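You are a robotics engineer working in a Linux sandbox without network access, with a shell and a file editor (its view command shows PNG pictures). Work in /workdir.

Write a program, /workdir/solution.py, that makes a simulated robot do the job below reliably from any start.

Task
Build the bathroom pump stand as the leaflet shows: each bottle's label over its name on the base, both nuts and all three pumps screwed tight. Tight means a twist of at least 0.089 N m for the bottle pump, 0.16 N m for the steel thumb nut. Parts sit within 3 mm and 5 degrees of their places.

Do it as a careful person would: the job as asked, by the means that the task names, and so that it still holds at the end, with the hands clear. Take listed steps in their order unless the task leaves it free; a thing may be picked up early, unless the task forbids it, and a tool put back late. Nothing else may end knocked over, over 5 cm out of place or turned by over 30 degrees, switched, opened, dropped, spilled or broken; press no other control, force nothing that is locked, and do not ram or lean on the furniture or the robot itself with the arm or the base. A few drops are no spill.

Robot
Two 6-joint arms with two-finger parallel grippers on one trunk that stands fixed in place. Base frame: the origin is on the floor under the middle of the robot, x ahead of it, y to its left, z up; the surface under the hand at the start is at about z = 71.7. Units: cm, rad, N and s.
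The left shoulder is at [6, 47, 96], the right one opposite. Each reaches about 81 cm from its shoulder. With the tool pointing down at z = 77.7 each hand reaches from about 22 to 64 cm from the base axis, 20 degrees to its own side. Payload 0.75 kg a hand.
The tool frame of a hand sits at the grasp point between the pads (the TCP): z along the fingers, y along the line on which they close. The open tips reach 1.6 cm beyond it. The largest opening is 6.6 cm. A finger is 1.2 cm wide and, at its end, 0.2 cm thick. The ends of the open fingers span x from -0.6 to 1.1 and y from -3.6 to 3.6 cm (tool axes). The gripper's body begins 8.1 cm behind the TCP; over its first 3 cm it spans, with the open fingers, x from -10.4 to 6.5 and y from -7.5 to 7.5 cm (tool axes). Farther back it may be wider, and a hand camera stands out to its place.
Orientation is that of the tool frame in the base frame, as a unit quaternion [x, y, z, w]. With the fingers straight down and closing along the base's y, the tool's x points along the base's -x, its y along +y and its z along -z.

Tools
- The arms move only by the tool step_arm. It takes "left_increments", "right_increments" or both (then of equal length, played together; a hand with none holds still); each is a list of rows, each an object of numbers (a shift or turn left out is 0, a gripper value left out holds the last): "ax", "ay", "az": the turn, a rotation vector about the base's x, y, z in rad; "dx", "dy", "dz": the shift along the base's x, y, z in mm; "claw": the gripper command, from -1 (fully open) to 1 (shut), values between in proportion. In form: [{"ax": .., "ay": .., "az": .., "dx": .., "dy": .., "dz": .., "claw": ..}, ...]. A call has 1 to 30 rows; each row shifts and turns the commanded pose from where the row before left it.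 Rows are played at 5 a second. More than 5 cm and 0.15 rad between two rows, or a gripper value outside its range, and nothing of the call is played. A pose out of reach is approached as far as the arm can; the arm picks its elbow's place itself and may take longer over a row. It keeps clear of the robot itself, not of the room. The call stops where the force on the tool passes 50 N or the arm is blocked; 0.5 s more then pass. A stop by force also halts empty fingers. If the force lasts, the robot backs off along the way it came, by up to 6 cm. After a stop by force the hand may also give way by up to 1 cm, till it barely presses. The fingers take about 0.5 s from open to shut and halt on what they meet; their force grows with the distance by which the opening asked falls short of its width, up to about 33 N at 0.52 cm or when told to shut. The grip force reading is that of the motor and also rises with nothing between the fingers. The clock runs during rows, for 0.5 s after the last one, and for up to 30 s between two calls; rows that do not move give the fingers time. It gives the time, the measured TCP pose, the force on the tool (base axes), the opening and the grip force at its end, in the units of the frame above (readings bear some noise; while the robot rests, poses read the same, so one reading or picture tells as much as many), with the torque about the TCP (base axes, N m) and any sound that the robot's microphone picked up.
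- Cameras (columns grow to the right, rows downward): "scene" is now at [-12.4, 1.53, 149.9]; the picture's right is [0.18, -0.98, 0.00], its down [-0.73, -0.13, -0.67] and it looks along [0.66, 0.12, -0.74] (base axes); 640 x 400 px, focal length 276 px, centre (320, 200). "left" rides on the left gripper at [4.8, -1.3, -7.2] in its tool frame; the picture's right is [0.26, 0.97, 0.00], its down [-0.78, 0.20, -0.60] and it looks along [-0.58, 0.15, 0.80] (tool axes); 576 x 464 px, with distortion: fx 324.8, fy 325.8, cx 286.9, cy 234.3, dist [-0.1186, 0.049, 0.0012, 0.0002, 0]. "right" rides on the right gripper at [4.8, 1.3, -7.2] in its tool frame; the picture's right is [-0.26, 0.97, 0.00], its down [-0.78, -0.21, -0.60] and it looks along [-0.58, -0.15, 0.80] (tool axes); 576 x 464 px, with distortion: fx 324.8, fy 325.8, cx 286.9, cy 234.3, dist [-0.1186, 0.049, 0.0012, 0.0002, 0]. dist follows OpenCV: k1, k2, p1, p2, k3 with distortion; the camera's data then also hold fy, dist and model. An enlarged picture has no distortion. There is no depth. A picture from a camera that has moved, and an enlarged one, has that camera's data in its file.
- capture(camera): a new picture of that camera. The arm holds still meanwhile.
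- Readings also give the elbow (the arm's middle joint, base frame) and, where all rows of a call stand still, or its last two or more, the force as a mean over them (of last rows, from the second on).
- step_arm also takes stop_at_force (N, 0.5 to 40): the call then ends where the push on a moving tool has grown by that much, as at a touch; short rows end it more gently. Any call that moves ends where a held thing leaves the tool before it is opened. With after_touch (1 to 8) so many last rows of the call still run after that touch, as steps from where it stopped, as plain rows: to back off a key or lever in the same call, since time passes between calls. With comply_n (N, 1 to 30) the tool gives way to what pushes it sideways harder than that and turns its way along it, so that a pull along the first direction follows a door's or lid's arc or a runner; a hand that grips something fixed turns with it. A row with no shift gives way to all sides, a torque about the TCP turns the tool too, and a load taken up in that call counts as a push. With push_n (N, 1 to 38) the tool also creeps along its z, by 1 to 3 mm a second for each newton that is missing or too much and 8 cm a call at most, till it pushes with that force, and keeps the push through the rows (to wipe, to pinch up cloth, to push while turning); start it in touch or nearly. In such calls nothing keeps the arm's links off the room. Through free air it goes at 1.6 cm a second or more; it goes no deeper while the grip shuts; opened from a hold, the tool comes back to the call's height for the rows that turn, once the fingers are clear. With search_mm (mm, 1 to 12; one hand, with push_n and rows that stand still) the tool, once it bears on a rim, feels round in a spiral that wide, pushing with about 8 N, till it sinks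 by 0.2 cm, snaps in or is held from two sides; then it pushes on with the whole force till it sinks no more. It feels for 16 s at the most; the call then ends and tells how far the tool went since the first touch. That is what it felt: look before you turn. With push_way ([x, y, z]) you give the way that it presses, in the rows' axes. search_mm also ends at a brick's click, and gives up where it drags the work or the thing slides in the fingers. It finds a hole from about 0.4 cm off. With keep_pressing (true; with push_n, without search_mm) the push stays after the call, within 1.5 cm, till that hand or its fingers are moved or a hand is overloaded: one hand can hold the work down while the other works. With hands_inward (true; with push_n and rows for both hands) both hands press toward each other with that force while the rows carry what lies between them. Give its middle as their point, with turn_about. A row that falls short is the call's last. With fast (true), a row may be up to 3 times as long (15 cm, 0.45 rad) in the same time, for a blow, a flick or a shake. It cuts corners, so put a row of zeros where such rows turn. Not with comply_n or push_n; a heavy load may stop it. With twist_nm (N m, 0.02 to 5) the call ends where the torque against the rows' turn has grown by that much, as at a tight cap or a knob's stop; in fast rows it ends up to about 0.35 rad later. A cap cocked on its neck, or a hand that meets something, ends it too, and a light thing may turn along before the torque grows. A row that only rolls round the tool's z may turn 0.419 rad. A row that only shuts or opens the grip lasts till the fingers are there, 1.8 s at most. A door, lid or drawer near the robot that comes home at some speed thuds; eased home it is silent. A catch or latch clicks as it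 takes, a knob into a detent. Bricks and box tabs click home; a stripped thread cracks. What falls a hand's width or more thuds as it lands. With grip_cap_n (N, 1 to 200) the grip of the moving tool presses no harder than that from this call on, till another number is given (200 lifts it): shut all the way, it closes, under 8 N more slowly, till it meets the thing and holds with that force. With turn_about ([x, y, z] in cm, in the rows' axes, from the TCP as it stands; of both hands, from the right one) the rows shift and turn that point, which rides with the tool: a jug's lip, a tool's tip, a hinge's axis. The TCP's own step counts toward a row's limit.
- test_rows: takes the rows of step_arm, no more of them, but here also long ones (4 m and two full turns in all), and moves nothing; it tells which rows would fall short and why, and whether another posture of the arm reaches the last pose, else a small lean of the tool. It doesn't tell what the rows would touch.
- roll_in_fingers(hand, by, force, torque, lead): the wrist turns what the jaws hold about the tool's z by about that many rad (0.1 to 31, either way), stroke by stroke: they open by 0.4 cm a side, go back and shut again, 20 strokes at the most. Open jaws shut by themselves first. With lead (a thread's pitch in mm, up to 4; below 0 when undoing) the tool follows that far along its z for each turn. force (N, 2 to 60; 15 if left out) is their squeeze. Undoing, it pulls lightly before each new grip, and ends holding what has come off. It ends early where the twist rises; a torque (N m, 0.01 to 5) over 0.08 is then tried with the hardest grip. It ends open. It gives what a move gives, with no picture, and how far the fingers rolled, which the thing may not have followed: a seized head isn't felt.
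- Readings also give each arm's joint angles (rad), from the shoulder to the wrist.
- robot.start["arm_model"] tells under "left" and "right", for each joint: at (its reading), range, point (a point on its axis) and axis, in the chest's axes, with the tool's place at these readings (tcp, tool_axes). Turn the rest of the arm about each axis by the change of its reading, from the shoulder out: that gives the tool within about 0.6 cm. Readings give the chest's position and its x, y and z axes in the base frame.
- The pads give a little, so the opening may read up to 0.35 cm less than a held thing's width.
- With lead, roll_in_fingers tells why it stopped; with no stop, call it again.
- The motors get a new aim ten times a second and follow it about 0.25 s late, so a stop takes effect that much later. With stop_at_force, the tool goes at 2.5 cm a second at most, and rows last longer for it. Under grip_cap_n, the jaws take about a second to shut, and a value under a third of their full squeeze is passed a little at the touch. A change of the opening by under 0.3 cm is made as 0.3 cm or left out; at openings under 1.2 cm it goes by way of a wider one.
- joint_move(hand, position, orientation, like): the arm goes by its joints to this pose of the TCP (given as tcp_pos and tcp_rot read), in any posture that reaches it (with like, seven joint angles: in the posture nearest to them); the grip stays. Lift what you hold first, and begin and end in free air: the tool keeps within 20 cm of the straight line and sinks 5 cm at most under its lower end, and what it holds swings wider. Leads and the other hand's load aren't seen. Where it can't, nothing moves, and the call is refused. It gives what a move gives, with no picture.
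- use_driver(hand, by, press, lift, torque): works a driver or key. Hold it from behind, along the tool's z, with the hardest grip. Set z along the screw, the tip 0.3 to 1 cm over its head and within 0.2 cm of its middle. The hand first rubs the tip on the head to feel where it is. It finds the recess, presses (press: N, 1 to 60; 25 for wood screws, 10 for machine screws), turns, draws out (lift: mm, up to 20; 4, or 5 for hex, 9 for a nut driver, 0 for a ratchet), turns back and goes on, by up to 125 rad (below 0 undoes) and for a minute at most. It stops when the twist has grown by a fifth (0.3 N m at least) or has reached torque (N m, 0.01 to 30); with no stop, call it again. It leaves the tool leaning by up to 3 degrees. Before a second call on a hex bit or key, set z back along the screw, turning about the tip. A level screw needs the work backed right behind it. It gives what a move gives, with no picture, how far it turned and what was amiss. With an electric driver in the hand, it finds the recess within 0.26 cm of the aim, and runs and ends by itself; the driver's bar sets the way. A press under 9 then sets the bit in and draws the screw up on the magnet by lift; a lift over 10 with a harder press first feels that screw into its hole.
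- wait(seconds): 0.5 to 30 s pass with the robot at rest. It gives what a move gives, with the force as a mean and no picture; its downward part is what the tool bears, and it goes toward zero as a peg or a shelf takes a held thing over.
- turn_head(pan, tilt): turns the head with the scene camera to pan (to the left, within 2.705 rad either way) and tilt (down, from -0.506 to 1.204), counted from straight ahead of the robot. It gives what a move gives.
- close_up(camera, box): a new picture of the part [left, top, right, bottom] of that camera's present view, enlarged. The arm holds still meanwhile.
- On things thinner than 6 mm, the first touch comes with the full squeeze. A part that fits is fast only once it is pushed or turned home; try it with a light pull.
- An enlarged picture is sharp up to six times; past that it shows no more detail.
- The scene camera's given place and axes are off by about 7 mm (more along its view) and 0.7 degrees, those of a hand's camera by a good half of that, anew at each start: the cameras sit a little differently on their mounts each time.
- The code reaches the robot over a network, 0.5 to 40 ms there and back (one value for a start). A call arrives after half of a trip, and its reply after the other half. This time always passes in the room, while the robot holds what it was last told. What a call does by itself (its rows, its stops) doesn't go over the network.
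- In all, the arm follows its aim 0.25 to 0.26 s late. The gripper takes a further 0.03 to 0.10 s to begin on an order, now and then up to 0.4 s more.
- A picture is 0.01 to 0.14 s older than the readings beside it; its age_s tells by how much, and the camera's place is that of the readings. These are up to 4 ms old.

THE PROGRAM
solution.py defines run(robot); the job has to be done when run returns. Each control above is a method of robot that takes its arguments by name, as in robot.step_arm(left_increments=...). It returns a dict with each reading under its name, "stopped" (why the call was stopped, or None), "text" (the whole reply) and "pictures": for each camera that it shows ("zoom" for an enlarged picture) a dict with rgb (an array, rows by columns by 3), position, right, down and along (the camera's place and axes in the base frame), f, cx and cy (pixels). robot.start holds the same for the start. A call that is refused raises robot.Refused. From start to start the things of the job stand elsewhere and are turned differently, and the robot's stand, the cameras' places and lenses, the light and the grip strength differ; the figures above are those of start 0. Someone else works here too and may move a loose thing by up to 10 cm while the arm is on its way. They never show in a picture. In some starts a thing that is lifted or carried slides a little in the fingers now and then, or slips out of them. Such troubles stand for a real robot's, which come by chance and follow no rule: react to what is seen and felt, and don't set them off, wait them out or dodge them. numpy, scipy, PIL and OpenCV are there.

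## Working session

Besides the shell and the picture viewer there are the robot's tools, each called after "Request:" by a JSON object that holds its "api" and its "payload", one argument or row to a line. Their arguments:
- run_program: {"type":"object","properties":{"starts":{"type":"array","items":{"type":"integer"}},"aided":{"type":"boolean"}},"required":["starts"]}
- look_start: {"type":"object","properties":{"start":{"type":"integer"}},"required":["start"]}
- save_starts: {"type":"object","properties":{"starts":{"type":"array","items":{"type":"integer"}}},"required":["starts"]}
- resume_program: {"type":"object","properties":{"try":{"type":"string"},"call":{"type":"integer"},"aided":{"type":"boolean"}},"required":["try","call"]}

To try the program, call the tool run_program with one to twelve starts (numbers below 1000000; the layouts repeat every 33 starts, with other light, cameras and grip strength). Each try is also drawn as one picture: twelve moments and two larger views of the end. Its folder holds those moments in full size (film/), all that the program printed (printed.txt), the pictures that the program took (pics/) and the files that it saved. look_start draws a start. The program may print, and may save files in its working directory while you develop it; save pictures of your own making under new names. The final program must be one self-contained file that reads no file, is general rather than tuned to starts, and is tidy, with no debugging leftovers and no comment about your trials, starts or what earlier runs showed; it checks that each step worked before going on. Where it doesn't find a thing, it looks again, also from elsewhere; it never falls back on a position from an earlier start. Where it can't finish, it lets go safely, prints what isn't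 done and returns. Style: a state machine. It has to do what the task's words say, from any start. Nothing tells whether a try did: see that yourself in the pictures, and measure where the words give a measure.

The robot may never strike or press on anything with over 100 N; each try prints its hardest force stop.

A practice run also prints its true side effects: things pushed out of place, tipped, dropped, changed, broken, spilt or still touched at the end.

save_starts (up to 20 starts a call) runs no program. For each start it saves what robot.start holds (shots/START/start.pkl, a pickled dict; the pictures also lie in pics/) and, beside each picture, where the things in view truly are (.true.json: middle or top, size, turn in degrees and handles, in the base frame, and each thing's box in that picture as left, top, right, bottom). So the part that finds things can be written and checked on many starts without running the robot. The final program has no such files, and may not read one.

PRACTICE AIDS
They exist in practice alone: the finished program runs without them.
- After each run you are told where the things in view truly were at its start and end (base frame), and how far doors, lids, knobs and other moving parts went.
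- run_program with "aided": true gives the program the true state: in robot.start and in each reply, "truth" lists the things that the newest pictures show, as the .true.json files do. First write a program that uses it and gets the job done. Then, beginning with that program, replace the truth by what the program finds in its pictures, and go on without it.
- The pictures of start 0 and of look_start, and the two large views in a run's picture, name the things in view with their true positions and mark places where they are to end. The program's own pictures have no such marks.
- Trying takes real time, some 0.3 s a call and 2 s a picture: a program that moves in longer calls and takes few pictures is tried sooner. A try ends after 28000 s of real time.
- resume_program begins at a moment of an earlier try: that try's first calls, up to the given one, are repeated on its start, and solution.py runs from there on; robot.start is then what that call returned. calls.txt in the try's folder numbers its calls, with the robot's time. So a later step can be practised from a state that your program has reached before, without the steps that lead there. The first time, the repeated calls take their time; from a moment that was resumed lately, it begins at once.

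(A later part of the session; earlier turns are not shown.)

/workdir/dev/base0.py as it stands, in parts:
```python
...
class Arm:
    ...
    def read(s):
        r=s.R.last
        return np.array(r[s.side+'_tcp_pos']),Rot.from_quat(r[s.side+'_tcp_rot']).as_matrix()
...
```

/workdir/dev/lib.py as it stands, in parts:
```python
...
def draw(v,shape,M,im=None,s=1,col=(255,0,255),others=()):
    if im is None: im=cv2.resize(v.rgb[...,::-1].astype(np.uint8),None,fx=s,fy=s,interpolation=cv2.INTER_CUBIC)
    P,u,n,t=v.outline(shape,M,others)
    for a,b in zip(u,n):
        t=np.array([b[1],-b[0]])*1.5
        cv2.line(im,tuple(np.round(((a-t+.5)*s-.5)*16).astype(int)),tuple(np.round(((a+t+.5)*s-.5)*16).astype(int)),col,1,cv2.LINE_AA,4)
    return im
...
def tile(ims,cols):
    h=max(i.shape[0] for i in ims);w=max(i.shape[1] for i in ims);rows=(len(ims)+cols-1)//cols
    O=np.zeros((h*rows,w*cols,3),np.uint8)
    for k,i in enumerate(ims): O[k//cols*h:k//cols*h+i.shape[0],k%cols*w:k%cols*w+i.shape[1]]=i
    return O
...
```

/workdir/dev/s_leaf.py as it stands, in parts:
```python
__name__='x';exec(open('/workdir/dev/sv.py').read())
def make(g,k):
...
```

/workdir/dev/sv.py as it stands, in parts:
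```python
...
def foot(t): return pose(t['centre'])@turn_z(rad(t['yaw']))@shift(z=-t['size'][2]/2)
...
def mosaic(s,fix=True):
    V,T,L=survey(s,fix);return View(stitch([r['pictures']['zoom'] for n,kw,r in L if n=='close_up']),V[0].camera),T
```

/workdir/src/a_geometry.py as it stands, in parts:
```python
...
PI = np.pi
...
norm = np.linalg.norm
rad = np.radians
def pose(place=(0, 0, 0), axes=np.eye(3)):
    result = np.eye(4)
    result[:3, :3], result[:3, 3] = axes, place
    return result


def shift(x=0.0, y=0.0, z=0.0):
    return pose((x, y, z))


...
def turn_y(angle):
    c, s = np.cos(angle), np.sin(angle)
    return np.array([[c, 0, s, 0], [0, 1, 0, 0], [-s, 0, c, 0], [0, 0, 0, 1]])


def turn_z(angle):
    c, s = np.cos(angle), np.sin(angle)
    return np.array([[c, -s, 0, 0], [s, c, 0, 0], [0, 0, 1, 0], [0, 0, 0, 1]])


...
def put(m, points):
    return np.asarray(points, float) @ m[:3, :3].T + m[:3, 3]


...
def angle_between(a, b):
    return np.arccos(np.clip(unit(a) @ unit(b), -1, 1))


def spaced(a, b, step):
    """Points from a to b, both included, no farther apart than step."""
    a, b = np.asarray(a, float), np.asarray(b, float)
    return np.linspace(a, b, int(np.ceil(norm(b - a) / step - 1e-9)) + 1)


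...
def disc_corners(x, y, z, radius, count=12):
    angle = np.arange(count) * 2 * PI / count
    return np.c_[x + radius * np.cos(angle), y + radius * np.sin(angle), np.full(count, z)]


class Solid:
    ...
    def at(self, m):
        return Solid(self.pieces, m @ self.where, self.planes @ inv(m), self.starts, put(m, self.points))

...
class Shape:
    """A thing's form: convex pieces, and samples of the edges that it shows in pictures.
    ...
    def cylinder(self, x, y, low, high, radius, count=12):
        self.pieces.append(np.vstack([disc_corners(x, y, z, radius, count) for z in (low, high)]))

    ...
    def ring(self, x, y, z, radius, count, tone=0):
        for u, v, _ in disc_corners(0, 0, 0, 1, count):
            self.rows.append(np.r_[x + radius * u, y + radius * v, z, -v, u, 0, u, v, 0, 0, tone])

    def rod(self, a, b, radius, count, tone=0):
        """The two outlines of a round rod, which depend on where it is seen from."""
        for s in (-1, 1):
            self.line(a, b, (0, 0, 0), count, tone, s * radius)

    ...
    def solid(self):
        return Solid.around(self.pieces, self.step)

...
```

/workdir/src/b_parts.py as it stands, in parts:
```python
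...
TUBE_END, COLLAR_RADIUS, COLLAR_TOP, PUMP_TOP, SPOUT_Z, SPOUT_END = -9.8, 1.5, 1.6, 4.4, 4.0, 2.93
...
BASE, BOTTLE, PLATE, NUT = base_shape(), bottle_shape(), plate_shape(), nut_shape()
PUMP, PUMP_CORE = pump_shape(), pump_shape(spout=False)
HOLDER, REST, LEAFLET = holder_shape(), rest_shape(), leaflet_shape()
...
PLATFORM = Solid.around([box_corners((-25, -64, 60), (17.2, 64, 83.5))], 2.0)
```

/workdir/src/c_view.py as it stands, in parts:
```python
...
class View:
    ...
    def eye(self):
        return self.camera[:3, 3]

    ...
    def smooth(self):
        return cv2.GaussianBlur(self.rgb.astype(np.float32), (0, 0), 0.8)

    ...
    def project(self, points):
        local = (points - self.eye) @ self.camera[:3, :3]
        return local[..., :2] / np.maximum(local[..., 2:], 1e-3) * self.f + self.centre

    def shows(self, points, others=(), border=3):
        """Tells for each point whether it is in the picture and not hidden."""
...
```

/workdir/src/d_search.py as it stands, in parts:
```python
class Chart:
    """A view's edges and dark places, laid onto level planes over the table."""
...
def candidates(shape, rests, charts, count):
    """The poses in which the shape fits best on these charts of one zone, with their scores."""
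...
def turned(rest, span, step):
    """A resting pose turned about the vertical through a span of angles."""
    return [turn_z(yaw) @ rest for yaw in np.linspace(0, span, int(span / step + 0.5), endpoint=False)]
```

View /workdir/v/a.png

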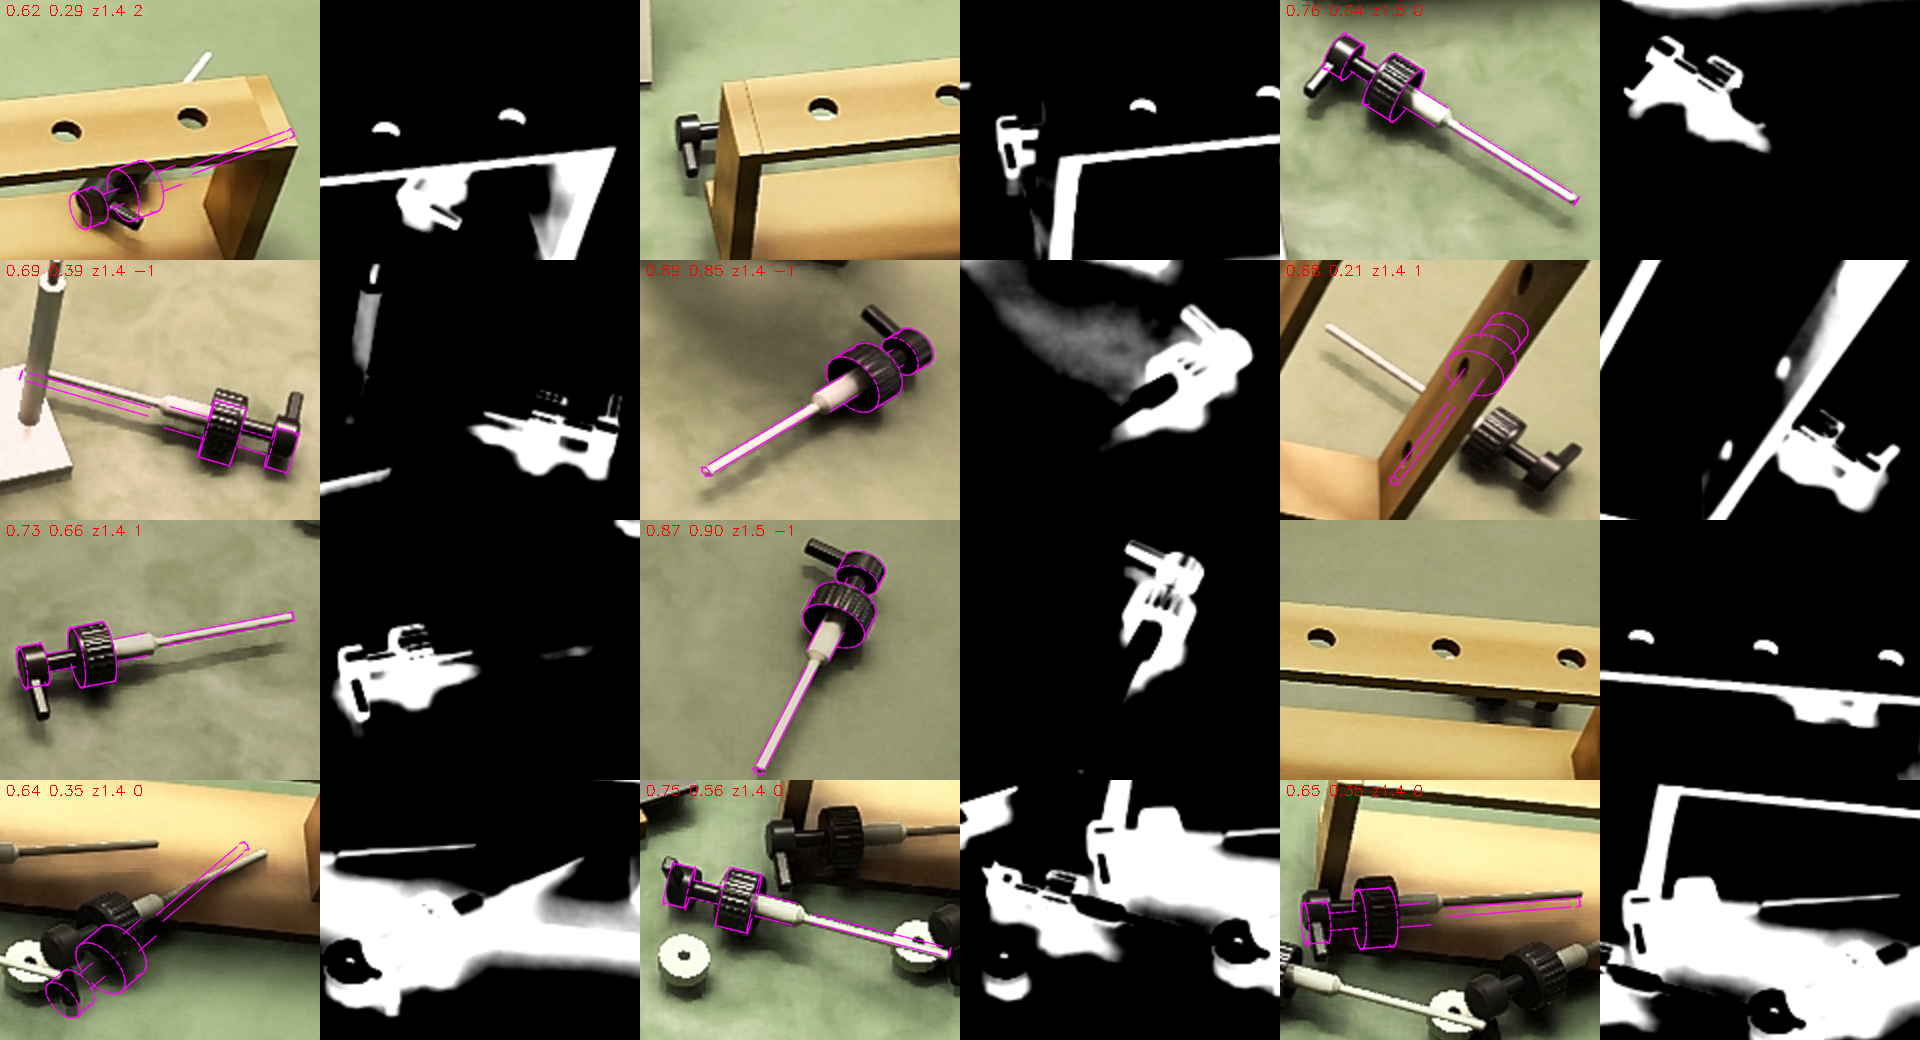

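```bash
cd /workdir && cat >> dev/sv.py <<'E'
def pump_truth(t):
    R=turn_z(rad(t['yaw']-90))@turn_y(rad(t['tilt']))@turn_z(PI);return pose(t['centre'])@R@shift(0,.72,2.7)
E
cat > dev/s_3.py <<'E'
__name__='x';exec(open('/workdir/dev/sv.py').read())
ims=[];B=[];Sh=[]
for s in range(20):
    v,T=mosaic(s);z=foot(T['base'][0])[2,3]
    for t in T['pu']:
        M=pump_truth(t);u=v.project(put(M,(0,0,-1))).astype(int);im=cv2.resize(v.rgb[...,::-1].astype(np.uint8),None,fx=1.5,fy=1.5,interpolation=cv2.INTER_CUBIC)
        sm=v.smooth;neutral=1-(sm.max(2)-sm.min(2))/(.25*sm.max(2)+8)
        if len(ims)<72:
            draw(v,PUMP,M,im,1.5);u=(u*1.5).astype(int);sl=np.s_[max(u[1]-70,0):u[1]+70,u[0]-80:u[0]+80]
            ims+=[im[sl],cv2.cvtColor((255*np.clip(cv2.resize(neutral,None,fx=1.5,fy=1.5)[sl],0,1)).astype(np.uint8),cv2.COLOR_GRAY2BGR)]
cv2.imwrite('v/a.png',tile(ims,12))
E
OMP_NUM_THREADS=1 python3 dev/s_3.py
```

```text
(no output)
```

View /workdir/v/a.png

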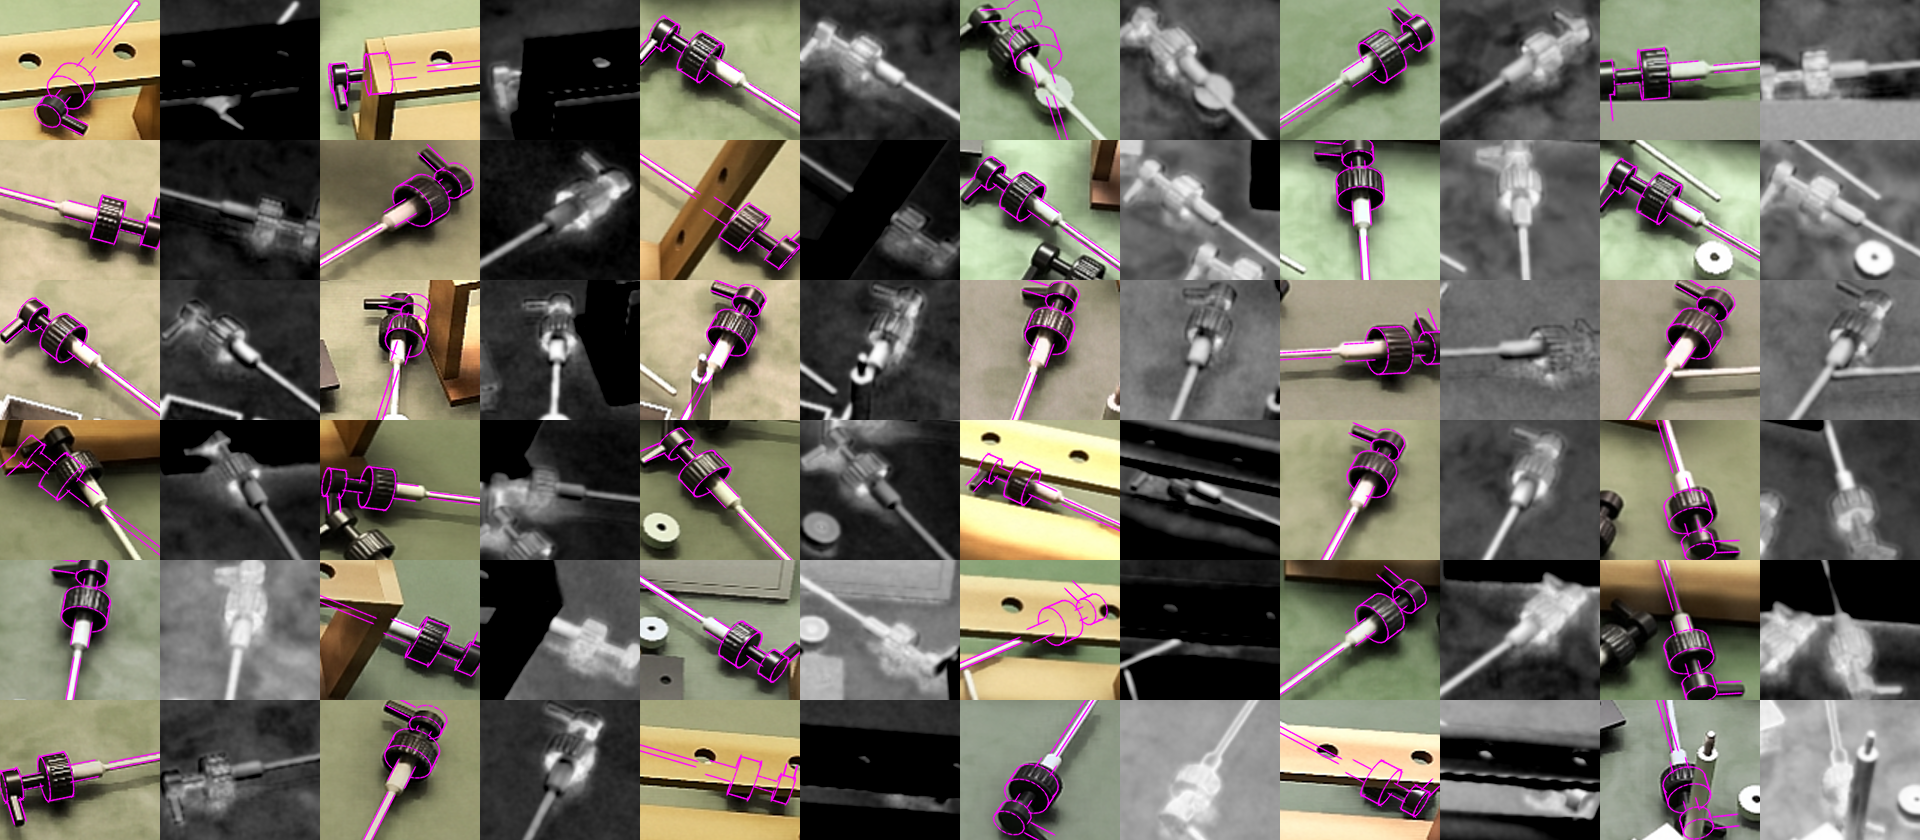

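```bash
cd /workdir && cat > dev/s_4.py <<'E'
__name__='x';exec(open('/workdir/dev/sv.py').read())
ZONE=((20,-62),(80,20));I=np.eye(4)
LY=shift(z=1.4)@turn_y(PI/2)@shift(z=1)@turn_z(PI)
def pump(tt,rt,rings,nd,tn=20,spout=False):
    shape=Shape(.4)
    for low,high,radius,count,tone in((TUBE_END,-2.6,.22,tn,tt),(-2.2,0,.56,5,tt),(0,1.6,1.5,5,-1),(1.6,3.3,.44,3,-1),(3.3,4.4,1.03,3,-1)):
        shape.cylinder(0,0,low,high,radius,16 if radius>1 else 8);shape.rod((0,0,low),(0,0,high),radius,count,tone)
    for z,radius,count in((0,1.5,rings),(1.6,1.5,rings),(3.3,1.03,rings*2//3),(4.4,1.03,rings*2//3)):
        if rings: shape.ring(0,0,z,radius,count,rt)
    shape.dark=np.vstack([disc_corners(0,0,z,r,nd) for z,r in((.5,.9),(1.1,.9),(3.9,.5))]) if nd else np.zeros((0,3))
    return shape
D=[]
for s in range(20):
    v,T=mosaic(s);z=foot(T['base'][0])[2,3]
    O=[PLATFORM]+[sh.solid.at(foot(t)) for k,sh in(('base',BASE),('pl',PLATE),('sh',BOTTLE),('co',BOTTLE),('bw',BOTTLE),('leaf',LEAFLET),('hold',HOLDER)) for t in T.get(k,[]) if t['tilt']<3]
    light=cv2.erode(v.smooth.max(2),np.ones((5,5)));light=cv2.dilate(light,np.ones((5,5)));v.dark=np.clip(2.5-light/(0.24*np.percentile(light[::4,::4],70)),0,1).astype(np.float32)
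    if s in(2,4,7,9,10,12,19): continue
    D.append((s,v,T,z,O,Chart(v,ZONE,z,O)))
for name,sh in dict(a=pump(1,-1,24,6),b=pump(1,-1,12,4),c=pump(1,0,12,4),d=pump(1,-1,0,4),e=pump(0,0,12,4),f=pump(1,-1,12,0),g=pump(1,-1,12,2)).items():
    R=[];W=[]
    for s,v,T,z,O,C in D:
        c=candidates(sh,turned(LY,2*PI,.05),[C],10);P=[pump_truth(t) for t in T['pu']];used=set()
        for M,t in zip(P,T['pu']):
            if t['tilt']!=90 or v.shows(put(M,spaced((0,0,-9),(0,0,4),1)),O).mean()<.7: continue
            b=[sc for sc,m in c if norm(v.project(m[:3,3])-v.project(M[:3,3]))<6 and angle_between(m[:3,2],M[:3,2])<.09];R.append(max(b+[0]))
        W.append(max([0]+[sc for sc,m in c if min(norm(m[:2,3]-M[:2,3]) for M in P)>5]))
    print(name,np.sort(R)[:14].round(2),np.median(R).round(2),len(R),'wrong',np.sort(W)[::-1][:6].round(2))
E
OMP_NUM_THREADS=1 python3 dev/s_4.py
```

```text
a [0.   0.   0.   0.   0.6  0.72 0.73 0.74 0.74 0.74 0.76 0.76 0.76 0.78] 0.76 24 wrong [0.75 0.64 0.64 0.62 0.61 0.6 ]
b [0.   0.   0.67 0.73 0.73 0.74 0.75 0.76 0.78 0.79 0.8  0.81 0.82 0.83] 0.82 24 wrong [0.72 0.68 0.67 0.65 0.65 0.64]
c [0.   0.   0.68 0.76 0.77 0.77 0.79 0.8  0.81 0.82 0.82 0.84 0.85 0.85] 0.84 24 wrong [0.74 0.67 0.67 0.65 0.64 0.62]
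d [0.   0.   0.   0.72 0.77 0.8  0.82 0.85 0.85 0.85 0.86 0.87 0.88 0.88] 0.87 24 wrong [0.83 0.82 0.8  0.79 0.78 0.77]
e [0.   0.   0.   0.   0.   0.   0.   0.   0.   0.82 0.82 0.84 0.85 0.86] 0.84 24 wrong [0.86 0.85 0.85 0.84 0.84 0.83]
f [0.   0.   0.67 0.72 0.72 0.73 0.76 0.77 0.78 0.78 0.79 0.79 0.8  0.82] 0.8 24 wrong [0.73 0.69 0.68 0.66 0.64 0.63]
g [0.   0.   0.   0.65 0.72 0.72 0.73 0.76 0.77 0.78 0.79 0.8  0.82 0.82] 0.81 24 wrong [0.76 0.67 0.67 0.66 0.65 0.65]
```

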